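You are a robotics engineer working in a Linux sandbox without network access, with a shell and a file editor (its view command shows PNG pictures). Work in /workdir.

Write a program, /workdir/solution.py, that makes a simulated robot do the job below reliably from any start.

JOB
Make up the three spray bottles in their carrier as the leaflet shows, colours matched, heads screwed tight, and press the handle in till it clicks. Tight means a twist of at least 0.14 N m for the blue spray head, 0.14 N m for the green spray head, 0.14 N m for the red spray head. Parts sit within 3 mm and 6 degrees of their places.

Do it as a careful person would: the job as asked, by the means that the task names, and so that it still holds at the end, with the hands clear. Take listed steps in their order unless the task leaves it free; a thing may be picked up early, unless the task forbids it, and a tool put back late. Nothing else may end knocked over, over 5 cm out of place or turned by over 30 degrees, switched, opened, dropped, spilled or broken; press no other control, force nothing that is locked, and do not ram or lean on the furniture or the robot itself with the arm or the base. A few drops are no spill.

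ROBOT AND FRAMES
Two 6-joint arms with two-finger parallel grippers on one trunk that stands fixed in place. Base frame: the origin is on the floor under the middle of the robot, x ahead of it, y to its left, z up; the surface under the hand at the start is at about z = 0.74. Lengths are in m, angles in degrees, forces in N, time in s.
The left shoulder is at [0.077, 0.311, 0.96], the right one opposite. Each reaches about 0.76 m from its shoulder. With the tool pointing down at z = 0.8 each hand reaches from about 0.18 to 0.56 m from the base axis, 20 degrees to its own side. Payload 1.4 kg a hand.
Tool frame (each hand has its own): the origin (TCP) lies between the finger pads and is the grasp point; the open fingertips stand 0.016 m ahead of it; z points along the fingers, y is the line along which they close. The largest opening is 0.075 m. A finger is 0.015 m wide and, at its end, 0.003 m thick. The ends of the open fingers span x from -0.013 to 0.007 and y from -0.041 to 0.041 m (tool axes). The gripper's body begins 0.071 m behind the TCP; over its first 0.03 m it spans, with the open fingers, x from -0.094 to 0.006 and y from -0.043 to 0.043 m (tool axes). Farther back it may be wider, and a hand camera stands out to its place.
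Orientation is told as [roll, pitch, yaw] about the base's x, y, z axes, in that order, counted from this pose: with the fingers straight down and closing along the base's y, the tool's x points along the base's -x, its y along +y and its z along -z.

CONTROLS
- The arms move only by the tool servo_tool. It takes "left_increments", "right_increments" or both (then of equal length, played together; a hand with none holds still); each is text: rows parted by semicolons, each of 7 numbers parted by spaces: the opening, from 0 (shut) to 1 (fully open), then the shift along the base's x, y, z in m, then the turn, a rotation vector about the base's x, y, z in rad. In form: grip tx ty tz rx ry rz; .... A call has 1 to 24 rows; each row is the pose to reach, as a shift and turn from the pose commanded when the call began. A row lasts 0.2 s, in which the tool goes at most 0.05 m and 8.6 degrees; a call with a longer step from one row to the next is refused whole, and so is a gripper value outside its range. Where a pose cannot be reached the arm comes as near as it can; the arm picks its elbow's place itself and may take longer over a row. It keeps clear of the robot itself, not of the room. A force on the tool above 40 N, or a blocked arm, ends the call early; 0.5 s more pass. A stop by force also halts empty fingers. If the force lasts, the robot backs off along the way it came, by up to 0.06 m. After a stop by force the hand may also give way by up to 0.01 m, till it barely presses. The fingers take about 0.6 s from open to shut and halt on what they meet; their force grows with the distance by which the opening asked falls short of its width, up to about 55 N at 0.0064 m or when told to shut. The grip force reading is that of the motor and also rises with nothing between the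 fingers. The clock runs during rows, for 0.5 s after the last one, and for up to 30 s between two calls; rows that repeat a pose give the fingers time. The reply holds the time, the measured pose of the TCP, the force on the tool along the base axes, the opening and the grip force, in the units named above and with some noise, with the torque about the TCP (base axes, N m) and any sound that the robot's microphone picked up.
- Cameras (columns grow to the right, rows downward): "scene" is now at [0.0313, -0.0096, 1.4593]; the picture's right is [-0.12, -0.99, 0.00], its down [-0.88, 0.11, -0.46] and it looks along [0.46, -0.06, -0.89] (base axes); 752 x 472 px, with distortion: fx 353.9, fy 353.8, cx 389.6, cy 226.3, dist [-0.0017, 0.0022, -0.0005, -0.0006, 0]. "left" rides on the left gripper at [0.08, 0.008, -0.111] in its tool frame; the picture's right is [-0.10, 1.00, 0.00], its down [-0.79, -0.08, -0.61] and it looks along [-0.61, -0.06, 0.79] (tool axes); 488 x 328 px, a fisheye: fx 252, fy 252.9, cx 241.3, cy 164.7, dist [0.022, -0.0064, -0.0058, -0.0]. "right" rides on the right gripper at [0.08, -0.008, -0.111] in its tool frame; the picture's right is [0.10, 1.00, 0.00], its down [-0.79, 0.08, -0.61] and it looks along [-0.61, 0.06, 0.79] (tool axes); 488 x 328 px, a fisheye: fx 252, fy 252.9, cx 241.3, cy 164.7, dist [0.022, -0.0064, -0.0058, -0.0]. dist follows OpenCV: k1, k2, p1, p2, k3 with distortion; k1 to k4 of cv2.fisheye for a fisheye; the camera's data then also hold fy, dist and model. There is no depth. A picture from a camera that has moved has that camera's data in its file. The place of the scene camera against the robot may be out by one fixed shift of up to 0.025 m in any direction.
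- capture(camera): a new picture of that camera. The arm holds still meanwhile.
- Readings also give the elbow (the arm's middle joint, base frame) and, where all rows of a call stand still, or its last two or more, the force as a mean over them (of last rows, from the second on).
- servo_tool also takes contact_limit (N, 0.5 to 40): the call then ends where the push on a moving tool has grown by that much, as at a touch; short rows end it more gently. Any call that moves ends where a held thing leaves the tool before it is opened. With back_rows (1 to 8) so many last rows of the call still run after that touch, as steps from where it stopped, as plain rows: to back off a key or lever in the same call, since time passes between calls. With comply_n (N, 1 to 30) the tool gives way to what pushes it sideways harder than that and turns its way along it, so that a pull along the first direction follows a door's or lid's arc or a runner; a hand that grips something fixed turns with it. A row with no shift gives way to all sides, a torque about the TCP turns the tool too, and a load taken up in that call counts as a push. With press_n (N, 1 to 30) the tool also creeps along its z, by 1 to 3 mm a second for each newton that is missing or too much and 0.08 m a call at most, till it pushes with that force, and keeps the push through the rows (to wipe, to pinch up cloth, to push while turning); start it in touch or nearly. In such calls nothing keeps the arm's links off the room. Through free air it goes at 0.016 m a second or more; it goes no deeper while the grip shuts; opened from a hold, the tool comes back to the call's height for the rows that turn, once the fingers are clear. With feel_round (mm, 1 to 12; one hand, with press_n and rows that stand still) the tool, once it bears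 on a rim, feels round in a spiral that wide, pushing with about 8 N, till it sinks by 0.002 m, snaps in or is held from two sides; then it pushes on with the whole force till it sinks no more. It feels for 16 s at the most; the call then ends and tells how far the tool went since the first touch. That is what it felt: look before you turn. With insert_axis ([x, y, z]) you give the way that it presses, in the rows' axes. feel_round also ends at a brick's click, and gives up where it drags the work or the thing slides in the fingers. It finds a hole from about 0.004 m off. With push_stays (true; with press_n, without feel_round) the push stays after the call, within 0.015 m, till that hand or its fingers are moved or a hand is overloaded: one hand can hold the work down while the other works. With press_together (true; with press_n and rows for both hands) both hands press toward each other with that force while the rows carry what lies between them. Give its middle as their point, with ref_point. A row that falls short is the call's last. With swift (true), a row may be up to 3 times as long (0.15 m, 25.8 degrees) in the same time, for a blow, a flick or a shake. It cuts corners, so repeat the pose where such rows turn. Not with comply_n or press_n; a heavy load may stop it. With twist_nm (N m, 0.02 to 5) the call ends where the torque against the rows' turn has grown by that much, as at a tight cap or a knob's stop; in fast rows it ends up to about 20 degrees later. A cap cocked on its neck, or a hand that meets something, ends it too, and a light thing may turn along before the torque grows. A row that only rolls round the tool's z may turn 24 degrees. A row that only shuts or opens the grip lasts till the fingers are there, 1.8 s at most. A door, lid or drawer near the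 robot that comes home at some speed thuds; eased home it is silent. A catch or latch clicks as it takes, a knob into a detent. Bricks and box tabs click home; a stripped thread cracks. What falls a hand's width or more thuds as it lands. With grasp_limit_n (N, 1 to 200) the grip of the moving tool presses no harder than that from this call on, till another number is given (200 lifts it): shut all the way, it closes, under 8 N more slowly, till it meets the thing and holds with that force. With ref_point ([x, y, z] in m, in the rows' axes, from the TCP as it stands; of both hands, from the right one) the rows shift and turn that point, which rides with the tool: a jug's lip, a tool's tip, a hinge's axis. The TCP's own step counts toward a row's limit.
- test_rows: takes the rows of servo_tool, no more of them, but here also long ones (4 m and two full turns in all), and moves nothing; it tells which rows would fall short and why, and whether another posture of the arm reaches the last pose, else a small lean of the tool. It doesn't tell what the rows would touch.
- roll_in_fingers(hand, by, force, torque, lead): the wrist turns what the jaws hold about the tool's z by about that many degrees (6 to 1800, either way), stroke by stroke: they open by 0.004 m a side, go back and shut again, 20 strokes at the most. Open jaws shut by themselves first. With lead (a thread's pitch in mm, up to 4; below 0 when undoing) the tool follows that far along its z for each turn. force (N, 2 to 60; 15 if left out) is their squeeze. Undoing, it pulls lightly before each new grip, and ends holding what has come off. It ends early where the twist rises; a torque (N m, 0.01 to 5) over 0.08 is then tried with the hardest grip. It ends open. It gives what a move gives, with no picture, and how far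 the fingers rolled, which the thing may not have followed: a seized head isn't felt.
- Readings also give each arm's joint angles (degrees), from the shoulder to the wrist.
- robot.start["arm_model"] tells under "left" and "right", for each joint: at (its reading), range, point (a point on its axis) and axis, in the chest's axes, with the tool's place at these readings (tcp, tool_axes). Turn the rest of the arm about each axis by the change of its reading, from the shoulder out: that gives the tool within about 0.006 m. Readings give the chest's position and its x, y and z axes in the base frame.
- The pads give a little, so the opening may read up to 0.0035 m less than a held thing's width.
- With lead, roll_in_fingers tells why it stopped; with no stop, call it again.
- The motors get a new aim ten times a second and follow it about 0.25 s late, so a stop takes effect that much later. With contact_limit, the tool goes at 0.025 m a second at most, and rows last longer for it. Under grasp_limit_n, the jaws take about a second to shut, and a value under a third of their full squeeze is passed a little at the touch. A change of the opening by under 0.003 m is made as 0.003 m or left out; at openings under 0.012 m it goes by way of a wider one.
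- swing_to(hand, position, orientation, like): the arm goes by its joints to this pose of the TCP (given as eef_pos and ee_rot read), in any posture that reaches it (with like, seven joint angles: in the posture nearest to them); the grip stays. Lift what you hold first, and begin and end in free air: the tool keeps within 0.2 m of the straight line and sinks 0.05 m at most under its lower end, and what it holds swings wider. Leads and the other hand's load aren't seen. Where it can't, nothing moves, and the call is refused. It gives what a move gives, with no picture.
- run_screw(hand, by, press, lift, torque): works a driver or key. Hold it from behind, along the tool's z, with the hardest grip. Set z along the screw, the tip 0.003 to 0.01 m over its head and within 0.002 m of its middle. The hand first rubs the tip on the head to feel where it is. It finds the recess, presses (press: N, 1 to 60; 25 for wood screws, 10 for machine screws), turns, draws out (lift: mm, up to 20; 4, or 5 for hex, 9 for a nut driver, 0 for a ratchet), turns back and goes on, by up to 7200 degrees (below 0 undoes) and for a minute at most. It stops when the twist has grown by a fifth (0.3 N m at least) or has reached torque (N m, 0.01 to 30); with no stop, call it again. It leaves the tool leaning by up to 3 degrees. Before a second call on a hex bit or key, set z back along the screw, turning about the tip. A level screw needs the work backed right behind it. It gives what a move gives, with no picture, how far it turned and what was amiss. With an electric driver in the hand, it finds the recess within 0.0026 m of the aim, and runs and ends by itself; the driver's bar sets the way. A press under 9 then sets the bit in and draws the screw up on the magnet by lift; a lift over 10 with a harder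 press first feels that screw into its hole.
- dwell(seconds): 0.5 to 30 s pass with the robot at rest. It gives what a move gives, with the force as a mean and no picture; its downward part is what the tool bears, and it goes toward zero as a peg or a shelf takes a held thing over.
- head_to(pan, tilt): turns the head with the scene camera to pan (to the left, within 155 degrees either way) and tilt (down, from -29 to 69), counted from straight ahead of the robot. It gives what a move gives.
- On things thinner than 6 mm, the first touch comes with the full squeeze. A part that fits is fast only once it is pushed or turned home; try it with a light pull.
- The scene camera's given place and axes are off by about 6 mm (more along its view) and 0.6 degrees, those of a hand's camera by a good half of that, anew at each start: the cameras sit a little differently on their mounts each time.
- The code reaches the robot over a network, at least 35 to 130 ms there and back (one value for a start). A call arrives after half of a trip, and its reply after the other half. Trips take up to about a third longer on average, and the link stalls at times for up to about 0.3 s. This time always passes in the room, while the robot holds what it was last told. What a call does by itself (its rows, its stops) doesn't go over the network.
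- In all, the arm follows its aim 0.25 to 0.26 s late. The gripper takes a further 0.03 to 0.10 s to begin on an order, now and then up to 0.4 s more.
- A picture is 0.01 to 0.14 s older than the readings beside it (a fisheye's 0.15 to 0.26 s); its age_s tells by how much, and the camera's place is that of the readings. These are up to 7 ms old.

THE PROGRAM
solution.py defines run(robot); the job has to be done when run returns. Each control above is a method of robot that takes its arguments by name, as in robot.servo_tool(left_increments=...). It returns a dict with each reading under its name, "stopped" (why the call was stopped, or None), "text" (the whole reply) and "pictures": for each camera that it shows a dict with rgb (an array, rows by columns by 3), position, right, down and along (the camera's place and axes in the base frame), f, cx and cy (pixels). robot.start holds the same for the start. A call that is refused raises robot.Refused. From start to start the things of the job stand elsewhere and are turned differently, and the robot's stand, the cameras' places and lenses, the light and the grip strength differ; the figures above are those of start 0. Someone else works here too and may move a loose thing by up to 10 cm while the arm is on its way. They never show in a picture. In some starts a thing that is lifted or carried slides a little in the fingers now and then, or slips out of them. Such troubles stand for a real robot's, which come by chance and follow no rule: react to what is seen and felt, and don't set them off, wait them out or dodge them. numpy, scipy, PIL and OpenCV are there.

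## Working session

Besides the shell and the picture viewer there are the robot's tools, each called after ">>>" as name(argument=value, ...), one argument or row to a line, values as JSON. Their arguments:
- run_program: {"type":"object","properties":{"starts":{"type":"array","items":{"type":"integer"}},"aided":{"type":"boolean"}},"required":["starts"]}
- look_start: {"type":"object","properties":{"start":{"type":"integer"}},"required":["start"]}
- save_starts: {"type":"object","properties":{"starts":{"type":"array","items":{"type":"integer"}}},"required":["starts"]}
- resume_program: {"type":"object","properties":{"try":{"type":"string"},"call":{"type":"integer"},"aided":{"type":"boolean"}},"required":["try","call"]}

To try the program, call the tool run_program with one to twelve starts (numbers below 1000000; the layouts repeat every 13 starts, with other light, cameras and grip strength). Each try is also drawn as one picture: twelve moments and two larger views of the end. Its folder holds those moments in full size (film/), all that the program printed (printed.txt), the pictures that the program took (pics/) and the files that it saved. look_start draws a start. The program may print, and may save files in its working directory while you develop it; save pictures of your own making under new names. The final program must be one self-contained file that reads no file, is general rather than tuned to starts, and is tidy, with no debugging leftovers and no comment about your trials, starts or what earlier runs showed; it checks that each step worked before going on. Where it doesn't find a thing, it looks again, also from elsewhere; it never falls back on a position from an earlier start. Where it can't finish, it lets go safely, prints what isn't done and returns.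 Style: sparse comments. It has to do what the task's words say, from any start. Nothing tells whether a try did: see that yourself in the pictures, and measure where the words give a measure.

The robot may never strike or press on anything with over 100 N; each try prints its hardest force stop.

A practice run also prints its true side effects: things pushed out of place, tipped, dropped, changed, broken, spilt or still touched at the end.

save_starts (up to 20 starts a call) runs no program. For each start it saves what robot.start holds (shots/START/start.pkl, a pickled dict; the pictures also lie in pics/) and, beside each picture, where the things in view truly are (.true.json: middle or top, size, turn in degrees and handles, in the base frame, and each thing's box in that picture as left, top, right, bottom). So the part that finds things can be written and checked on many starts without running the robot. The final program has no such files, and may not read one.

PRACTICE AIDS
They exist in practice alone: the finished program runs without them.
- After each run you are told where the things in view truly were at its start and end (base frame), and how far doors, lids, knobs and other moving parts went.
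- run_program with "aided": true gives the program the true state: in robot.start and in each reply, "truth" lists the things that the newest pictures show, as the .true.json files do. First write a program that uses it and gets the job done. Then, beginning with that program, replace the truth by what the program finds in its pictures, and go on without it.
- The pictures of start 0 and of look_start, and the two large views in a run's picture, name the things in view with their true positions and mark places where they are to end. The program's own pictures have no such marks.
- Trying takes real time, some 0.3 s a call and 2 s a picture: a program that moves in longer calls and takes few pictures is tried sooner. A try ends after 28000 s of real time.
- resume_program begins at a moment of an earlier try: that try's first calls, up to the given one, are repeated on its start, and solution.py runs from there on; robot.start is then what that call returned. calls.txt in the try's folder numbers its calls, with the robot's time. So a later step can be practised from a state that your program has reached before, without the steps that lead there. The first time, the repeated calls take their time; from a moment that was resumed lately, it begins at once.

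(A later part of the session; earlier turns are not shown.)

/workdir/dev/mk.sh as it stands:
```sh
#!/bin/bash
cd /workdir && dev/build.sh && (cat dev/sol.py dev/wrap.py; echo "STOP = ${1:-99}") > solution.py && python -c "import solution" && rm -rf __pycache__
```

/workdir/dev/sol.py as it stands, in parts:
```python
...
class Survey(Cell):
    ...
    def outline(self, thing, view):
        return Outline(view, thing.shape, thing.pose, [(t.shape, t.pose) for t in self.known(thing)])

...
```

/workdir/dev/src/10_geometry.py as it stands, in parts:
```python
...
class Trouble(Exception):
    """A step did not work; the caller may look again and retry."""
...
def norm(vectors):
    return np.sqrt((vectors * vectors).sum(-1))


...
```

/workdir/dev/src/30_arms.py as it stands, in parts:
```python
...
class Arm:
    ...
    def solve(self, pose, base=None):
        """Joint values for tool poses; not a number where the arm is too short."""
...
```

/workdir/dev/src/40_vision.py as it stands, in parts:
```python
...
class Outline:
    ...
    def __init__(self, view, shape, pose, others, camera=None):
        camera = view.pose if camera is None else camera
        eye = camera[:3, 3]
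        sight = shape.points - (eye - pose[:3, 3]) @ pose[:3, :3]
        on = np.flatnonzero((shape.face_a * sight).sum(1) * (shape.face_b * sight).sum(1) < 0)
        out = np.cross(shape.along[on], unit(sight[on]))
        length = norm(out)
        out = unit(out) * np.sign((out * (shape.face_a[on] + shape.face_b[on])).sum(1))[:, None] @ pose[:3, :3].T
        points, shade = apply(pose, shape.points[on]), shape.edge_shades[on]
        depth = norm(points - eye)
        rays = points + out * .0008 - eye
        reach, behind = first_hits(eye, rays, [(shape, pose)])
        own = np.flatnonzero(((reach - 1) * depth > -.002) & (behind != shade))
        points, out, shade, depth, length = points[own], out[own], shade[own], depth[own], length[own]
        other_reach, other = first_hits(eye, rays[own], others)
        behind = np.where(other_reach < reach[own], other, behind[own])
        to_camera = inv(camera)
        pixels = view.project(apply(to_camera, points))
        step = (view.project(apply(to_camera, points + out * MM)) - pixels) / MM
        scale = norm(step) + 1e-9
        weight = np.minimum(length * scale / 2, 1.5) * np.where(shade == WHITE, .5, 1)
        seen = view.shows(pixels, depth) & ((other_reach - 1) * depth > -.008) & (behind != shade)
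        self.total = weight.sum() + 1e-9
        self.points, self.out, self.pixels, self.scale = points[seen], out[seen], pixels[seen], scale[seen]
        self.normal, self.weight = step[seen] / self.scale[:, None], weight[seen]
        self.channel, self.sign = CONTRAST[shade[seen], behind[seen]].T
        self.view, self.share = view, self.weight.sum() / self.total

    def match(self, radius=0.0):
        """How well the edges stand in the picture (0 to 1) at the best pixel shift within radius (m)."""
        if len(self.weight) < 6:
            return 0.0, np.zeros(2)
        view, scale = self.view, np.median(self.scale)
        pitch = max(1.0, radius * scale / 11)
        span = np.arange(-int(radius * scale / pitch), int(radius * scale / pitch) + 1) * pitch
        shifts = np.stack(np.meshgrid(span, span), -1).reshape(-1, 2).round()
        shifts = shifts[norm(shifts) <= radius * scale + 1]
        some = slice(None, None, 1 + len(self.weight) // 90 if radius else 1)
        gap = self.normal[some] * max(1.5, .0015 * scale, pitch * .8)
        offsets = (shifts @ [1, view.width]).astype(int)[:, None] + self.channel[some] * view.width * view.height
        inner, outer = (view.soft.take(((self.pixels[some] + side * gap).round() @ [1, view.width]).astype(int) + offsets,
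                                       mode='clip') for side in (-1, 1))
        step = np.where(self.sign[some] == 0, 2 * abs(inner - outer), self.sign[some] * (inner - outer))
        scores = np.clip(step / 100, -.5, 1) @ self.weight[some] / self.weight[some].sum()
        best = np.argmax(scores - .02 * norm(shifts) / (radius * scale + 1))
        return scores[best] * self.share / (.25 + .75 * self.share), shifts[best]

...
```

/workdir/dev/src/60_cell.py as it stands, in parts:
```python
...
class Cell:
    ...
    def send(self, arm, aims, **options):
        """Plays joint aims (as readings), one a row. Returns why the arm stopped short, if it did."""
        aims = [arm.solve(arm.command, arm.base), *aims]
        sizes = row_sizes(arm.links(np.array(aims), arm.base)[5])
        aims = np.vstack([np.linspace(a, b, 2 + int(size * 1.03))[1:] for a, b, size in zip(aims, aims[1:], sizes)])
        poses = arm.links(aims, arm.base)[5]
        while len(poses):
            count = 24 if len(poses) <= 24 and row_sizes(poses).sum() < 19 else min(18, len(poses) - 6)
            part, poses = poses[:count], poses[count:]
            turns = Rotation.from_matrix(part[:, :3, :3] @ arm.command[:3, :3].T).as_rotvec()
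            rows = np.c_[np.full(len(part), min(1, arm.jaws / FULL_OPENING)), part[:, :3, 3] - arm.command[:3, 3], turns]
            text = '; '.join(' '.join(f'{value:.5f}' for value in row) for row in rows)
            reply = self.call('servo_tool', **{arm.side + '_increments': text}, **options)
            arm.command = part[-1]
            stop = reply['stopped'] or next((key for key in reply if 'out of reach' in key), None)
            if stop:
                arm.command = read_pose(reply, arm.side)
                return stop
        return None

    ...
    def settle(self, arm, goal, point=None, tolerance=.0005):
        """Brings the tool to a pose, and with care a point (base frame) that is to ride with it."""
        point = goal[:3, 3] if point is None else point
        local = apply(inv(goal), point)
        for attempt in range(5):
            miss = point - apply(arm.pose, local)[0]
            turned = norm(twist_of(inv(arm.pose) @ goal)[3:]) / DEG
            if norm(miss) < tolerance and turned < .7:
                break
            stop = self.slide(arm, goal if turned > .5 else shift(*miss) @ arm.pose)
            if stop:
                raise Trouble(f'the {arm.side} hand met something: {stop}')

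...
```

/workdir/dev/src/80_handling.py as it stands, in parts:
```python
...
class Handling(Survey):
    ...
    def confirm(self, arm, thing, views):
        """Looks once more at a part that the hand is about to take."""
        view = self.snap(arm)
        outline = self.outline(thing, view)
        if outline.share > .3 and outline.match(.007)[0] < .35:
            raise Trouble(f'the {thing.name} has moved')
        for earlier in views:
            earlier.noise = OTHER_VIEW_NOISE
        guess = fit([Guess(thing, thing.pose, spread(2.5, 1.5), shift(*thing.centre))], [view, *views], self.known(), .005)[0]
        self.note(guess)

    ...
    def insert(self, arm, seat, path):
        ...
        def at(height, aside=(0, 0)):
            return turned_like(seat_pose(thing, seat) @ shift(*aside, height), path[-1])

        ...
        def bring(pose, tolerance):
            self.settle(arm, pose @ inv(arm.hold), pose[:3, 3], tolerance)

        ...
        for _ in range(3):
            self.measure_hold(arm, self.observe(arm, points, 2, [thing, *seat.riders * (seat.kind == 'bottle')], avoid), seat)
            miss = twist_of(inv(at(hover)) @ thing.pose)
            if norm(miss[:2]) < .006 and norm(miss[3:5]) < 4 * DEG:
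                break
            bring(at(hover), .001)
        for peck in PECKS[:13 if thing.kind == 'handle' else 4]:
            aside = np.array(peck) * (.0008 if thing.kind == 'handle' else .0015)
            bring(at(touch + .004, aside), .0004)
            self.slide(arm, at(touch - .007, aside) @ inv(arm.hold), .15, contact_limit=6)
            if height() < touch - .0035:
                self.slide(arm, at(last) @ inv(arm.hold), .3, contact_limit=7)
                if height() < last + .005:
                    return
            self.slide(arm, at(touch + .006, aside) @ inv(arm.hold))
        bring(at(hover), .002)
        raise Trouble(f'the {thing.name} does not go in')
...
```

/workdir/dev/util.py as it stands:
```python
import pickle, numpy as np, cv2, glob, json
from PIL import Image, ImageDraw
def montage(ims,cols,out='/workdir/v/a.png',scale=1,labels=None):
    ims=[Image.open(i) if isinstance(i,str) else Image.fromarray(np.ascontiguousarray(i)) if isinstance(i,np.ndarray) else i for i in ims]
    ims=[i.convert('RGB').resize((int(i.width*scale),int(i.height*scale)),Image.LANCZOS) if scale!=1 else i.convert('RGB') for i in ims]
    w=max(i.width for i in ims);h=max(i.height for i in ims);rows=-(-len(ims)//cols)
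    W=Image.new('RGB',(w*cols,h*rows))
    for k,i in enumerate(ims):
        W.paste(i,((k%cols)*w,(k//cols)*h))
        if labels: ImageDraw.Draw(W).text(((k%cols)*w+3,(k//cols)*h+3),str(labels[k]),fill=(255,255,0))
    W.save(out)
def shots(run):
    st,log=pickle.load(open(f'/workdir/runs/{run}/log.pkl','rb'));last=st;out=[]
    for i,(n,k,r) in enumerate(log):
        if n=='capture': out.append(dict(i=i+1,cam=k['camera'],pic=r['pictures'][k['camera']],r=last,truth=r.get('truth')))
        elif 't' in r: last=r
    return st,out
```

```bash
cd /workdir/dev/src; cat 90_job.py; cd ..; cat rs.py fv.py lay.py
```

```text
# ---------------------------------------------------------------- the job

TIGHT = .14
THREAD_TURN, THREAD_PITCH, THREAD_DROP = 525, .004, .006
LIGHT_PUSH, FIRM_PUSH = 7, 24


class Job(Handling):

    def entries(self, thing, seat):
        """Poses of a part on its way in, for each turn in which it may go in, and a cost for each."""
        _, hover, _, last = SEATS[thing.kind]
        ways = shift(z=[hover, (hover + last) / 2, last])[None]
        if thing.kind == 'handle':
            gaps = np.array([30, 150, 270]) * DEG
            sides = np.r_[shift(.11 * np.cos(gaps), .11 * np.sin(gaps), hover), shift(z=[.19])]
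            ways = np.concatenate([sides[:, None], ways.repeat(4, 0)], 1)
        turns = STATIONS['ring'] if thing.kind == 'ring' else SPINS
        paths = (seat_pose(thing, seat) @ ways[:, None] @ turns[:, None]).reshape(-1, *ways.shape[1:])
        near = self.resting(thing, seat, self.carrier, *seat.riders * (seat.kind == 'bottle'))
        paths = paths[clearance(moved(paths, skin_balls(thing)), near).min(1) > .003]
        if thing.kind == 'handle':
            return paths, abs(wrap(2 * (bearing(paths[:, -1, :3, 0]) - bearing(seat.pose[:3, 0])))) / 200
        return paths, np.zeros(len(paths))

    def advance(self, thing, seat):
        """One step that brings a part nearer to its seat."""
        arm = self.holder(thing)
        if arm is None:
            self.refresh()
            views = self.locate(thing)
            cost, arm, index = Plan(self, thing, *self.entries(thing, seat)).pick()
            if cost == np.inf:
                raise Trouble(f'the {thing.name} is out of reach')
            return self.pick(arm, thing, index, views)
        cost, action, *details = Plan(self, thing, *self.entries(thing, seat)).onward(arm, inv(arm.hold), arm.grasp)
        if cost == np.inf:
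            raise Trouble(f'there is no way on for the {thing.name}')
        if action == 'hand over':
            return self.hand_over(arm, *details)
        if action == 'put down':
            return self.put_down(arm, *details)
        self.insert(arm, seat, *details)
        self.let_go(arm)
        views = [self.snap(arm), self.snap(self.other(arm))]
        views[1].noise = OTHER_VIEW_NOISE
        if not self.check_seated(thing, seat, views):
            raise Trouble(f'the {thing.name} does not sit right')

    def recover(self):
        for arm in self.arms:
            if arm.held and arm.opening < GRASPS[arm.held.kind].width[arm.grasp] - .005:
                arm.held.pose = None
                arm.held = None

    def persist(self, done, step, tries=6):
        for _ in range(25):
            if done():
                return
            try:
                step()
            except Trouble as trouble:
                print(f'Trying again: {trouble}.')
                self.recover()
                tries -= 1
                if not tries:
                    raise
        raise Trouble('it took too many steps')

    def fit_in(self, thing, seat):
        self.persist(lambda: thing.seat, lambda: self.advance(thing, seat))
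        if thing.kind == 'tube':
            seat.shape = bottle_shape(seat.colour, with_tube=True)

    def plan_stroke(self, thing, angle, tilt_cost, last_arm):
        """The (cost, arm, grasp, angle) of the best stroke toward turning an upright part by an angle."""
        grasps, best = GRASPS[thing.kind], NO_WAY
        obstacles, pose = self.resting(thing), turned_like(shift(*thing.pose[:3, 3]), thing.pose)
        angles = np.sign(angle) * np.unique(np.minimum(np.arange(0, 201, 10), abs(angle)))
        for arm in self.arms:
            able = np.flatnonzero(grasps.firm)
            cost = rate(arm, (pose @ grasps.poses[able])[:, None] @ APPROACH, grasps.opening[able], obstacles)
            toll = grasps.cost + tilt_cost * (1 + grasps.poses[:, 2, 2]) + self.grudges(thing, arm) + (arm is not last_arm)
            for turned in angles[1:] if angle else angles:
                able, cost = able[np.isfinite(cost)], cost[np.isfinite(cost)]
                tools = (pose @ rz(turned) @ shift(z=-.002) @ grasps.poses[able])[:, None] @ APPROACH[[0, 2]]
                cost = np.maximum(cost, rate(arm, tools, grasps.opening[able], obstacles))
                if len(able):
                    total = cost + toll[able] - abs(turned) / 30 - 2 * (turned == angle)
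                    best = best_of(best, (total.min(), arm, able[total.argmin()], turned))
        if best[0] == np.inf:
            raise Trouble(f'no hand can turn the {thing.name}')
        return best

    def stroke(self, arm, angle, force):
        """Turns the held part about its upright axis while pressing it down. Returns the twist felt at the end."""
        thing, tool, rest = arm.held, arm.pose, arm.q
        axis, point = shift(*thing.pose[:3, 3]), arm.hold[:3, 3]
        angles = np.linspace(0, angle, 2 + int(abs(angle) / 4))
        path = arm.solve(axis @ shift(z=angles / 360 * THREAD_PITCH * (thing.kind == 'head')) @ rz(angles) @ inv(axis) @ tool)
        if not (arm.freedom(path) > -1.5).all():
            raise Trouble(f'the {arm.side} hand cannot turn that far')
        stop = None
        for share in (.5, 1) if force > 10 else ():
            stop = stop or self.follow(arm, np.array([rest, rest]), rest=1, push=(force * share, point))
        stop = stop or self.follow(arm, path, .6, 3, push=(force, point) if force else None)
        twist = arm.torque[2] + np.cross(arm.pose[:3, 3] - thing.pose[:3, 3], arm.force)[2]
        if force:
            self.follow(arm, np.array([arm.q if stop else path[-1]] * 2), push=(1, point))
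        if stop:
            raise Trouble(f'turning the {thing.name} was stopped: {stop}')
        return twist

    def regrip(self, arm, thing, index):
        self.park(self.other(arm))
        self.close_in(arm, thing, index, force=200, upright=True)

    def inspect(self, thing):
        """Measures a seated part against its seat in two close views."""
        arm, views = self.nearest_arm(thing.centre), []
        self.park(self.other(arm))
        for _ in range(2):
            views += filter(None, [self.look(arm, marks(thing), views, [thing])])
        guesses = fit([Guess(thing, thing.pose, spread(4, (3, 3, 8))), self.seat_guess(thing.seat)], views, self.known(), .008)
        if min(guess.score for guess in guesses) < .4:
            raise Trouble(f'the {thing.name} is not seen in its place')
        for guess in guesses[::-1]:
            self.note(guess)
        return twist_of(inv(turned_like(seat_pose(thing, thing.seat), thing.pose)) @ thing.pose)

    def screw(self, head):
        """Screws a head down and tight, and leaves its nozzle pointing outward."""
        state = {'turned': 0, 'tight': False, 'done': False, 'arm': None}

        def step():
            outward = bearing((self.carrier.pose @ WELLS[head.colour] - self.carrier.pose)[:3, 3])
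            left = (bearing(head.pose[:3, 0]) - outward + 5) % 360 - 5
            if state['tight'] and left < 5:
                state['done'] = True
                return
            while not state['tight'] and left < max(30, THREAD_TURN + 75 - state['turned']):
                left += 360
            firm = not state['tight'] and state['turned'] > THREAD_TURN - 110
            _, arm, index, angle = self.plan_stroke(head, -left, 3 if firm else 1, state['arm'])
            self.regrip(arm, head, index)
            try:
                twist = self.stroke(arm, angle, FIRM_PUSH if firm else LIGHT_PUSH)
            finally:
                self.let_go(arm)
            state['turned'], state['arm'] = state['turned'] - angle, arm
            if firm and state['turned'] > THREAD_TURN + 60 and twist > TIGHT:
                state['tight'] = self.inspect(head)[2] < .0015 - THREAD_DROP

        self.persist(lambda: state['done'], step)

    def click_handle(self):
        """Turns the handle's bar as the leaflet shows and presses it home."""
        handle, arm = self.handle, None
        for _ in range(4):
            left = wrap(2 * (bearing(self.carrier.pose[:3, 0]) - bearing(handle.pose[:3, 0]))) / 2
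            _, arm, index, angle = self.plan_stroke(handle, left, 2, arm)
            self.regrip(arm, handle, index)
            self.stroke(arm, angle, 0)
            if angle == left:
                break
            self.let_go(arm)
        rest, point = np.array([arm.q] * 2), apply(arm.hold, np.array([0, 0, .21]))[0]
        for force in (8, 14, 20, 26, 32, 37):
            if self.follow(arm, rest, rest=3, push=(force, point)) or 'snap' in self.heard:
                break
        self.follow(arm, rest, push=(1, point))
        self.let_go(arm)

    def far_first(self, arm):
        return sorted(COLOURS, key=lambda colour: -norm((self.carrier.pose @ WELLS[colour])[:3, 3] - arm.base))

    def steps(self):
        left, right = self.arms
        for colour in self.far_first(left):
            yield self.bottles[colour].name, lambda: self.fit_in(self.bottles[colour], self.carrier)
        for colour in self.far_first(left):
            yield self.rings[colour].name, lambda: self.fit_in(self.rings[colour], self.bottles[colour])
        for tube, colour in zip(self.tubes, self.far_first(left)):
            yield tube.name, lambda: self.fit_in(tube, self.bottles[colour])
        for colour in self.far_first(right):
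            yield self.heads[colour].name, lambda: self.fit_in(self.heads[colour], self.bottles[colour])
            yield 'screw', lambda: self.screw(self.heads[colour])
        yield 'handle', lambda: self.fit_in(self.handle, self.carrier)
        yield 'click', lambda: self.persist(lambda: 'snap' in self.heard, self.click_handle, 3)
        yield 'park', lambda: self.park(*self.arms)
import sys,pickle,json
run,step=sys.argv[1],int(sys.argv[2]);f=open(f'/workdir/runs/{run}/ck.pkl','rb')
while True:
    ck=pickle.load(f)
    if ck['step']==step: break
pickle.dump(ck,open('/workdir/dev/resume.pkl','wb'));json.dump(dict(ck='/workdir/dev/resume.pkl'),open('/workdir/dev/resume.json','w'));print('call',ck['n'],'t',ck['t'])
from dv import *
import sol
class Run:
    def __init__(s,run):
        s.st,s.L=calls(run);f=open(f'/workdir/runs/{run}/fits.pkl','rb');s.F=[]
        while True:
            try: s.F.append(pickle.load(f))
            except Exception: break
        try: s.base=pickle.load(open(f'/workdir/runs/{run}/ck.pkl','rb'))['n'] if s.st.get('t',1)!=0 else 0
        except Exception: s.base=0
    def picture(s,n):
        name,k,r=s.L[n-1-s.base];return pic(r['pictures'][k['camera']])
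    def truth(s,n): return {t['name'].replace('spray ','').replace('neck ','').replace('bottle carrier','carrier').replace('carrying ',''):t for t in s.L[n-1-s.base][2].get('truth') or []}
    def load(s,f):
        class R: start=pickle.load(open('/workdir/shots/0/start.pkl','rb'))
        global J
        if 'J' not in globals(): J=Job(R)
        by={t.name:t for t in J.things};by['bench']=Thing('bench','fixture',BENCH)
        for t in J.things: t.pose=f['things'].get(t.name)
        for c,t in J.bottles.items(): t.shape=BS[c,t.name in f['tubed']]
        views=[View(s.picture(n),p,no,b) for n,p,no,b in f['views']]
        G=[]
        for n,start,pose,sigma,anchor,score in f['guesses']:
            g=Guess(by[n],start,sigma,anchor);g.pose=pose;g.score=score;G.append(g)
        return G,views,J.known()
    def refit(s,f):
        G,V,T=s.load(f)
        for g in G: g.pose=g.start
        return fit(G,V,T,*f['args'][0],**f['args'][1]),V,T
def overlay(G,V,T,zoom=3,crop=480):
    others=[(t.shape,t.pose) for t in T if all(t is not g.thing for g in G)];out=[]
    for v in V:
        im=draw(v,[(g.thing.shape,g.pose) for g in G],others,zoom);c=v.pixels(apply(G[0].pose,G[0].thing.shape.centre))[0]*zoom
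        c=np.clip(c,crop/2,np.array(im.shape[1::-1])-crop/2)
        out.append(cv2.getRectSubPix(im,(crop,crop),tuple(map(float,c))))
    return out
BS={(c,k):bottle_shape(c,k) for c in COLOURS for k in (False,True)}
if __name__=='__main__':
    R=Run(sys.argv[1]);ims=[];lab=[];zoom=float(os.environ.get('Z',2)) if (os:=__import__('os')) else 2
    for a in sys.argv[2:]:
        n,_,k=a.partition(':');c=[f for f in R.F if f['n']==int(n)]
        f=c[int(k)] if k else max([x for x in c if x['guesses'][0][0]==c[0]['guesses'][0][0]],key=lambda f:f['guesses'][0][5])
        o=overlay(*R.load(f),zoom=zoom,crop=400);ims+=o;lab+=['%s %s %.2f'%(a,f['who'],f['guesses'][0][5])]*len(o)
    montage(ims,min(4,len(ims)),labels=lab)
from dv import *
def layout(s):
    st=pickle.load(open(f'/workdir/shots/{s}/start.pkl','rb'));T={t['name']:t for c in ('scene','left','right') for t in json.load(open(f'/workdir/shots/{s}/pics/000_{c}.true.json'))['things']}
    T.setdefault('blue spray head',dict(name='blue spray head',centre=[.72,-.15,.763],yaw=0,tilt=98,size=[0,0,.068]));T.setdefault('red neck ring',dict(name='ring',centre=[.37,.15,.754],yaw=0,tilt=0,size=[0,0,.011]))
    class R: start=st
    j=Job(R);h=T['carrying handle'];j.bench=shift(*h['centre'][:2],BOARD_TOP)@rz(h['yaw']+90)@shift(.005,.22)
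    for f in j.fixtures: f.pose=j.bench
    for t,p in zip(j.tubes+[j.handle],TUBE_PLACES+[HANDLE_PLACE]): t.pose=j.bench@p
    j.carrier.pose=tpose(T['bottle carrier'])
    p=st['pictures']['scene'];v=View(p,picture_pose(p),SCENE_VIEW_NOISE,np.vstack([a.balls(a.q,.075) for a in j.arms]))
    for t in j.coloured:
        tt=T[t.name.replace(' ',' neck ' if t.kind=='ring' else ' spray ')];t.pose=tpose(tt)
        if t.pose is None:
            C=[shift(*tt['centre'])@R@shift(*-t.shape.centre) for R in ([rz(tt['yaw']+180)@rx(k*tt['tilt']) for k in (1,-1)] if t.kind=='head' else [rz(tt['yaw']+k)@ry(90) for k in (0,180)] if t.kind=='bottle' else [np.eye(4)])]
            t.pose=max(C,key=lambda c:Outline(v,t.shape,c,[]).match(.04)[0])
            if t.kind=='ring': t.pose[2,3]=.749
    if s==4: j.heads[BLUE].pose=shift(.702,-.064,.763)@rz(44)@rx(-98)@shift(*-j.heads[BLUE].shape.centre)
    for a in j.arms: a.readings=PARK.copy()
    return j
def desc(G,i):
    p=G.poses[i];return 'w%.0f t%.0f'%(G.width[i]*1e3,math.degrees(math.acos(-p[2,2]))*(1 if p[2,0]<=0 else -1))
if __name__=='__main__':
  print({k:len(g.poses) for k,g in GRASPS.items()})
  for s in map(int,sys.argv[1:]):
    j=layout(s);out=[];t0=time.time()
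    order=sorted(COLOURS,key=lambda c:-norm((j.carrier.pose@WELLS[c])[:2,3]-j.arms[0].base[:2]))
    order2=sorted(COLOURS,key=lambda c:-norm((j.carrier.pose@WELLS[c])[:2,3]-j.arms[1].base[:2]))
    steps=[(j.bottles[c],j.carrier) for c in order]+[(j.rings[c],j.bottles[c]) for c in order]+[(t,j.bottles[c]) for t,c in zip(j.tubes,order)]+[(j.heads[c],j.bottles[c]) for c in order2]+[(j.handle,j.carrier)]
    for t,seat in steps:
        P=Plan(j,t,*j.entries(t,seat));c,arm,i=P.pick();G=P.grasps
        if c==np.inf: out.append(f'{t.name[0]}{t.kind[:2]} FAIL pick{[round(P.pick_costs(a,t.pose).min(),1) for a in j.arms]} place{[round(P.placing[a].min(),1) for a in j.arms]}')
        else:
            d=f'{t.name[0]}{t.kind[:2]} {c:.1f}{arm.side[0].upper()} {desc(G,i)}'
            o=P.onward(arm,G.poses[i],i)
            d+={'insert':'','put down':' PUT'}.get(o[1],'') if o[1]!='hand over' else '>'+desc(G,o[3])
            out.append(d)
        t.pose=seat_pose(t,seat)@(rz(bearing(WELLS[t.colour][:3,3])-bearing((inv(j.carrier.pose)@seat.pose)[:3,0]))@shift(z=-.006) if t.kind=='head' else np.eye(4));t.seat=seat;seat.riders.append(t)
    print(s,'%.0fs'%(time.time()-t0),' | '.join(out).replace('np.float64',''))
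```

```bash
cd /workdir/dev; cat e2.py; cat build.sh; cat dv.py; cat ../runs/025*/printed.txt | cut -c1-200 | head -70
```

```text
def run(robot):
    global TAP, LOG
    TAP = Tap(robot); LOG = open('log.txt', 'w'); job = Job(TAP); arm = job.arms[1]; np.set_printoptions(precision=2)
    rng = np.random.default_rng(1)
    for r, tilt in ((.54, 35), (.42, 10)):
        T = shift(*(arm.base + [r * .95, r * .3, -.04])) @ rz(25) @ ry(-tilt) @ DOWN; q = arm.solve(T, arm.base)
        job.send(arm, [q, q, q, q]); log('q', q)
        if tilt == 35:
          for axis in (0, 2):
            P0 = read_pose(TAP.state, arm.side); out = []
            for k in [*range(1, 11), *range(9, -6, -1)]:
                d = np.zeros(3); d[axis] = k * .0003
                job.send(arm, [arm.solve(shift(*d) @ T, arm.base)] * 2); out.append((read_pose(TAP.state, arm.side) - P0)[axis, 3] * 1e3)
            log('axis', axis, np.array(out))
        up = arm.solve(shift(z=.008) @ T, arm.base) - q
        for big in (1.0, .5):
            delta = np.where(up < 0, -1, 1) * np.maximum(abs(up), np.array([.3, .3, .3, 1, 1, 1]) * big); log('delta', delta)
            for k in range(7):
                d = rng.normal(size=6) * spread(.7, .15); G = T @ pose_of(d); g = arm.solve(G, arm.base)
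                job.send(arm, [g + delta * s for s in (1, 1, .6, .3, .1, 0, 0, 0)]); P = read_pose(TAP.state, arm.side)
                log('lag', g - arm.readings, 'tcp', (G - P)[:3, 3] * 1e3, 'foot', (G @ inv(T) @ shift(z=-.2) @ T - P @ inv(T) @ shift(z=-.2) @ T)[:3, 3] * 1e3)
#!/bin/bash
cd /workdir && cat dev/src/[0-9]*.py > dev/sol.py
import sys,time,pickle,json;sys.path.insert(0,'/workdir/dev')
from sol import *
from util import montage,shots
np.set_printoptions(precision=3,suppress=True,linewidth=170)
def tpose(t):
    n=t['name'];c=np.array(t['centre']);h=t['size'][2]/2
    if 'carrier' in n: return shift(*c)@rz(t['yaw'])@shift(z=-.02)
    if t['tilt']<2 and 'head' in n: return shift(*c)@rz(t['yaw']+180)@shift(-.009,0,-h)
    if t['tilt']<2: return shift(*c)@rz(t['yaw'])@shift(z=-h)
    return None
def draw(view,items,others=(),zoom=2,crop=None,edges=False):
    im=cv2.resize(view.rgb,None,fx=zoom,fy=zoom,interpolation=cv2.INTER_CUBIC);P=[]
    for shape,pose in items:
        o=Outline(view,shape,pose,[x for x in list(items)+list(others) if x[1] is not pose]);P+=list(o.pixels)
        for p,c in zip(o.pixels,o.channel): cv2.circle(im,tuple(((p+.5)*zoom*8-4).astype(int).tolist()),8,[(0,255,255),(255,0,255),(255,255,0),(255,128,0),(0,0,255)][c],-1,cv2.LINE_AA,3)
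    if crop and len(P):
        c=((np.min(P,0)+np.max(P,0))/2*zoom).astype(int);im=cv2.getRectSubPix(im,(crop,crop),tuple(map(float,c)))
    return im
def calls(run):
    f=open(f'/workdir/runs/{run}/calls.pkl','rb');st=pickle.load(f);L=[]
    while True:
        try: L.append(pickle.load(f))
        except Exception: return st,L
def pic(p): return {**p,'rgb':cv2.imdecode(p['rgb'],1)}
def odd(r): return {k:v for k,v in r.items() if v and not k.startswith(('left_','right_','chest','head pan')) and k not in('t','truth','pictures') and 'allow' not in k}
def rows(k): return [(h,np.array([[float(x) for x in r.split()] for r in k[h+'_increments'].split(';')])) for h in('left','right') if h+'_increments' in k][0]
```

```bash
cd /workdir; cat runs/025*/log.txt | cut -c1-220 | head -70
```

```text
   1    2.6  q [16.6  38.93 70.09 36.28 85.2  -6.9 ]
  26   27.1  axis 0 [ 0.   0.2  0.3  0.6  0.7  0.7  2.9  3.   3.   3.   3.1  3.1  3.1  1.8  1.7  1.7  1.7  0.3  0.3 -0.1 -0.1 -0.1 -0.2 -0.5 -1.3]
  51   51.5  axis 2 [3.  2.7 2.8 2.7 2.8 2.9 2.9 2.9 4.6 4.7 5.1 5.2 5.2 4.3 4.2 3.3 3.3 2.3 2.2 2.2 2.1 2.1 1.  0.9 0.9]
  51   51.5  delta [ 0.3  -0.3  -1.56  1.72  1.    1.  ]
  52   53.7  lag [ 0.05  0.08  0.51 -0.73 -0.17 -0.29] tcp [ 0.4   0.89 -2.53] foot [ 0.98  0.98 -2.53]
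  53   55.8  lag [ 0.13  0.17 -0.31 -0.17  0.04 -0.28] tcp [1.54 1.36 0.61] foot [2.82 1.04 0.6 ]
  54   58.0  lag [ 0.04  0.08  0.11 -0.45 -0.25 -0.32] tcp [ 0.96  1.19 -0.53] foot [ 1.92  1.57 -0.53]
  55   60.4  lag [-0.03  0.05  0.26 -0.46 -0.46 -0.27] tcp [ 0.39  1.03 -1.19] foot [ 0.75  1.96 -1.19]
  56   62.5  lag [-0.03  0.15  0.13 -0.39 -0.48 -0.39] tcp [ 0.6   1.03 -1.41] foot [ 0.92  1.75 -1.41]
  57   64.7  lag [ 0.07  0.18 -0.46 -0.03  0.02 -0.23] tcp [1.79 0.92 1.27] foot [3.04 0.74 1.26]
  58   66.9  lag [-0.05 -0.21  0.91 -1.06 -0.27 -0.28] tcp [ 0.32  0.21 -1.79] foot [ 1.52  0.8  -1.79]
  58   66.9  delta [ 0.15 -0.16 -1.56  1.72  0.5   0.5 ]
  59   69.1  lag [ 0.11  0.01  0.11 -0.44  0.17 -0.21] tcp [ 1.08  0.7  -0.01] foot [ 2.46  0.18 -0.02]
  60   71.2  lag [ 0.02  0.02  0.   -0.31 -0.05 -0.04] tcp [1.04 0.58 0.38] foot [2.   0.93 0.37]
  61   73.4  lag [ 0.13 -0.04  0.18 -0.45  0.16 -0.16] tcp [0.79 0.86 0.02] foot [2.1  0.43 0.02]
  62   75.6  lag [ 0.18 -0.1   0.48 -0.58  0.2  -0.07] tcp [-0.07  1.09 -1.06] foot [ 0.81  0.61 -1.06]
  63   77.8  lag [ 0.04  0.06 -0.15 -0.31 -0.16 -0.23] tcp [1.55 1.15 0.95] foot [2.96 1.57 0.94]
  64   80.0  lag [ 0.07  0.17 -0.01 -0.41  0.   -0.06] tcp [ 1.29  1.02 -0.72] foot [ 2.2   1.16 -0.72]
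  65   82.1  lag [ 0.07  0.08  0.37 -0.79 -0.09 -0.26] tcp [ 1.17  1.08 -1.6 ] foot [ 2.45  1.18 -1.6 ]
  66   84.1  q [17.77 34.14 72.85 63.09 88.75 -7.12]
  66   84.1  delta [ 0.3  -0.3  -1.69  1.77  1.    1.  ]
  67   86.3  lag [ 0.09  0.08 -0.08 -0.05  0.16 -0.14] tcp [ 0.48  0.24 -0.17] foot [ 0.85 -0.3  -0.17]
  68   88.5  lag [-0.    0.29 -0.59  0.29 -0.24 -0.34] tcp [1.07 0.8  0.56] foot [0.94 1.42 0.56]
  69   90.6  lag [ 0.08  0.04 -0.08 -0.16  0.09 -0.08] tcp [0.92 0.59 0.1 ] foot [1.73 0.48 0.1 ]
  70   92.8  lag [ 0.01 -0.02 -0.15  0.07 -0.26 -0.22] tcp [0.21 0.72 0.78] foot [0.34 1.55 0.77]
  71   95.0  lag [-0.08 -0.19  0.54 -0.54 -0.29 -0.34] tcp [ 0.06 -0.02 -1.04] foot [ 0.5   0.94 -1.04]
  72   97.2  lag [-0.04  0.13 -0.14 -0.12 -0.22 -0.33] tcp [ 1.    0.46 -0.31] foot [ 1.28  1.15 -0.31]
  73   99.3  lag [-0.05 -0.04 -0.12 -0.04 -0.13 -0.1 ] tcp [0.73 0.16 0.81] foot [1.3  0.74 0.81]
  73   99.3  delta [ 0.15 -0.15 -1.69  1.77  0.5   0.5 ]
  74  101.5  lag [ 0.13  0.15 -0.06 -0.16  0.17 -0.18] tcp [ 0.71  0.59 -0.77] foot [ 1.18  0.01 -0.77]
  75  103.7  lag [ 0.03  0.02 -0.19 -0.07 -0.07 -0.21] tcp [1.05 0.59 0.67] foot [1.83 0.95 0.67]
  76  105.9  lag [-0.    0.05  0.04 -0.09 -0.1  -0.11] tcp [ 0.11  0.23 -0.55] foot [ 0.02  0.49 -0.55]
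  77  108.1  lag [-0.11  0.04 -0.07 -0.1  -0.29 -0.38] tcp [ 0.78 -0.03 -0.  ] foot [ 0.98  0.85 -0.01]
  78  110.2  lag [-0.06 -0.02  0.01 -0.11 -0.25 -0.3 ] tcp [0.44 0.23 0.13] foot [0.68 1.01 0.13]
  79  112.4  lag [-0.14  0.08 -0.18  0.07 -0.26 -0.37] tcp [ 0.65 -0.37  0.22] foot [0.58 0.33 0.21]
  80  114.6  lag [ 0.    0.19 -0.24  0.06 -0.15 -0.26] tcp [ 0.6   0.47 -0.31] foot [ 0.47  0.8  -0.31]
```

```bash
cd /workdir/dev && python - <<'E'
import re
def sub(f,a,b):
    s=open('src/'+f).read(); assert s.count(a)==1,(f,a,s.count(a)); open('src/'+f,'w').write(s.replace(a,b))
sub('60_cell.py',"""        aims = [arm.solve(arm.command, arm.base), *aims]
""","""        aims = [arm.solve(arm.command, arm.base), *aims]
        if not np.isfinite(aims).all():
            raise Trouble(f'the {arm.side} hand cannot reach that far')
""")
sub('60_cell.py',"""            if norm(miss) < tolerance and turned < .7:""","""            if norm(miss * [1, 1, .4]) < tolerance and turned < .9:""")
sub('60_cell.py',"""goal if turned > .5 else""","""goal if turned > .7 else""")
sub('40_vision.py',"""        self.view, self.share = view, self.weight.sum() / self.total
""","""        self.view, self.share = view, self.weight.sum() / self.total
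        self.trust = self.share / (.25 + .75 * self.share)
""")
sub('40_vision.py',"""scores[best] * self.share / (.25 + .75 * self.share), shifts[best]""","""scores[best] * self.trust, shifts[best]""")
sub('80_handling.py',"""outline.match(.007)[0] < .35:""","""outline.match(.007)[0] < .3 * outline.trust:""")
sub('80_handling.py',"""bring(at(touch + .004, aside), .0004)""","""bring(at(touch + .004, aside), .0005)""")
E
cat > ed.py <<'E'
def sub(f,a,b):
    import glob
    f=glob.glob('/workdir/dev/src/%s*'%f)[0] if not f.endswith('.py') or f[0].isdigit() else '/workdir/dev/'+f
    s=open(f).read(); assert s.count(a)==1,(f,a,s.count(a)); open(f,'w').write(s.replace(a,b))
E
./mk.sh
```

```text
(no output)
```

>>> run_program(
  starts=[2,5],
  aided=true,
)

```text
start 2: the program ran to its end; ended at 891 s after 465 calls; force stops 0; side effects: spray head blue is still touched; picture: runs/026_start2/film.png
truly, at the start (base frame, m): bottle carrier middle [0.394, 0.008, 0.769], turned -88.0 degrees; blue spray bottle middle [0.336, 0.415, 0.815], turned 97.0 degrees; blue neck ring middle [0.333, 0.314, 0.754], turned -27.0 degrees; dip tube middle [0.527, 0.339, 0.823], turned -90.0 degrees; green spray bottle middle [0.613, 0.348, 0.815], turned 100.0 degrees; green neck ring middle [0.346, 0.241, 0.754], turned 35.0 degrees; dip tube middle [0.528, 0.279, 0.822], turned -90.0 degrees; red spray bottle middle [0.439, 0.161, 0.815], turned -44.0 degrees; red neck ring middle [0.466, 0.429, 0.752], turned -109.0 degrees; dip tube middle [0.528, 0.219, 0.822], turned -90.0 degrees; blue spray head middle [0.416, -0.274, 0.768], turned 86.0 degrees; green spray head middle [0.37, -0.152, 0.791], turned 0.0 degrees; red spray head middle [0.353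, -0.373, 0.761], turned -45.0 degrees; carrying handle middle [0.526, -0.191, 0.864], turned -90.0 degrees; drying rack middle [0.381, -0.227, 0.759], turned -90.0 degrees; brown carton right bottom flap middle [0.334, 0.72, 0.744], turned to -0.0 degrees (shut 90.0, open 0.0)
truly, at the end (base frame, m): bottle carrier middle [0.394, 0.008, 0.769], turned -88.0 degrees; blue spray bottle middle [0.453, 0.008, 0.851], turned 55.0 degrees; blue neck ring middle [0.453, 0.008, 0.895], turned -34.0 degrees; dip tube middle [0.364, 0.058, 0.833], turned -133.0 degrees; green spray bottle middle [0.363, 0.058, 0.82], turned 108.0 degrees; green neck ring middle [0.364, 0.057, 0.864], turned 17.0 degrees; dip tube middle [0.366, -0.043, 0.833], turned -130.0 degrees; red spray bottle middle [0.366, -0.043, 0.82], turned -74.0 degrees; red neck ring middle [0.365, -0.044, 0.864], turned -8.0 degrees; blue spray head middle [0.464, 0.001, 0.941], turned 152.0 degrees; green spray head middle [0.37, -0.152, 0.791], turned 0.0 degrees; red spray head middle [0.353, -0.373, 0.761], turned -45.0 degrees; carrying handle middle [0.526, -0.191, 0.864], turned -90.0 degrees; beige work board middle [0.529, 0.029, 0.744], turned -90.0 degrees; spray bottle leaflet middle [0.693, 0.06, 0.882], turned -90.0 degrees; drying rack middle [0.381, -0.227, 0.759], turned -90.0 degrees
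truly, parts that move: brown carton right bottom flap turns from 90 (shut) to 0 (open) degrees: -0 at the start, -0 to -0 on the way, -0 at the end; brown carton back bottom flap turns from 90 (shut) to 0 (open) degrees: 0 at the start, 0 to 0 on the way, 0 at the end
Trying again: the right arm stopped on its way: right hand out of reach, approached as far as the arm can.
Trying again: the right arm stopped on its way: right hand out of reach, approached as far as the arm can.
Trying again: the right arm stopped on its way: right hand out of reach, approached as far as the arm can.
Trying again: the blue head does not sit right.
Trying again: the blue bottle is not seen where it should be.
Trying again: the blue bottle is not seen where it should be.
Trying again: the blue bottle is not seen where it should be.
Trying again: the blue bottle is not seen where it should be.
Trying again: the blue bottle is not seen where it should be.
FAILED 9 blue head the blue bottle is not seen where it should be
465 calls, t 891, real 996, cpu 35

start 5: the program ran to its end; ended at 435 s after 220 calls; force stops 0; side effects: none; picture: runs/026_start5/film.png
truly, at the start (base frame, m): bottle carrier middle [0.423, -0.111, 0.769], turned -90.0 degrees; blue spray bottle middle [0.621, 0.206, 0.815], turned 19.0 degrees; blue neck ring middle [0.288, 0.262, 0.754], turned -115.0 degrees; dip tube middle [0.534, 0.198, 0.822], turned -90.0 degrees; green spray bottle middle [0.313, 0.115, 0.815], turned -155.0 degrees; green neck ring middle [0.301, 0.044, 0.754], turned -169.0 degrees; dip tube middle [0.534, 0.138, 0.822], turned -90.0 degrees; red spray bottle middle [0.439, 0.098, 0.815], turned -21.0 degrees; red neck ring middle [0.281, -0.047, 0.754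], turned -164.0 degrees; dip tube middle [0.534, 0.078, 0.822], turned -90.0 degrees; blue spray head middle [0.482, -0.451, 0.763], turned 28.0 degrees; green spray head middle [0.429, -0.278, 0.768], turned 64.0 degrees; red spray head middle [0.354, -0.38, 0.771], turned -132.0 degrees; carrying handle middle [0.526, -0.331, 0.864], turned -90.0 degrees; brown carton right bottom flap middle [0.334, 0.57, 0.744], turned to -0.0 degrees (shut 90.0, open 0.0); brown carton back bottom flap middle [0.33, 0.605, 0.751], turned to 0.0 degrees (shut 90.0, open 0.0)
truly, at the end (base frame, m): bottle carrier middle [0.423, -0.111, 0.769], turned -90.0 degrees; blue spray bottle middle [0.48, -0.111, 0.82], turned 34.0 degrees; blue neck ring middle [0.48, -0.111, 0.864], turned -173.0 degrees; dip tube middle [0.534, 0.199, 0.822], turned -90.0 degrees; green spray bottle middle [0.394, -0.061, 0.82], turned 135.0 degrees; green neck ring middle [0.301, 0.044, 0.754], turned -169.0 degrees; dip tube middle [0.534, 0.139, 0.822], turned -90.0 degrees; red spray bottle middle [0.393, -0.16, 0.82], turned -37.0 degrees; red neck ring middle [0.281, -0.047, 0.754], turned -164.0 degrees; dip tube middle [0.534, 0.079, 0.822], turned -90.0 degrees; blue spray head middle [0.482, -0.451, 0.763], turned 28.0 degrees; green spray head middle [0.429, -0.278, 0.768], turned 64.0 degrees; red spray head middle [0.354, -0.38, 0.771], turned -132.0 degrees; carrying handle middle [0.526, -0.331, 0.864], turned -90.0 degrees; beige work board middle [0.533, -0.111, 0.744], turned -90.0 degrees; tube stand middle [0.534, 0.139, 0.771], turned -90.0 degrees
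truly, parts that move: brown carton right bottom flap turns from 90 (shut) to 0 (open) degrees: -0 at the start, -0 to -0 on the way, -0 at the end; brown carton back bottom flap turns from 90 (shut) to 0 (open) degrees: 0 at the start, 0 to 0 on the way, 0 at the end
Trying again: the right arm stopped on its way: right hand out of reach, approached as far as the arm can.
Trying again: the right arm stopped on its way: right hand out of reach, approached as far as the arm can.
Trying again: the right arm stopped on its way: right hand out of reach, approached as far as the arm can.
Trying again: the right arm stopped on its way: right hand out of reach, approached as far as the arm can.
Trying again: the right arm stopped on its way: right hand out of reach, approached as far as the arm can.
Trying again: the right arm stopped on its way: right hand out of reach, approached as far as the arm can.
FAILED 4 red ring the right arm stopped on its way: right hand out of reach, approached as far as the arm can
220 calls, t 435, real 382, cpu 18
```

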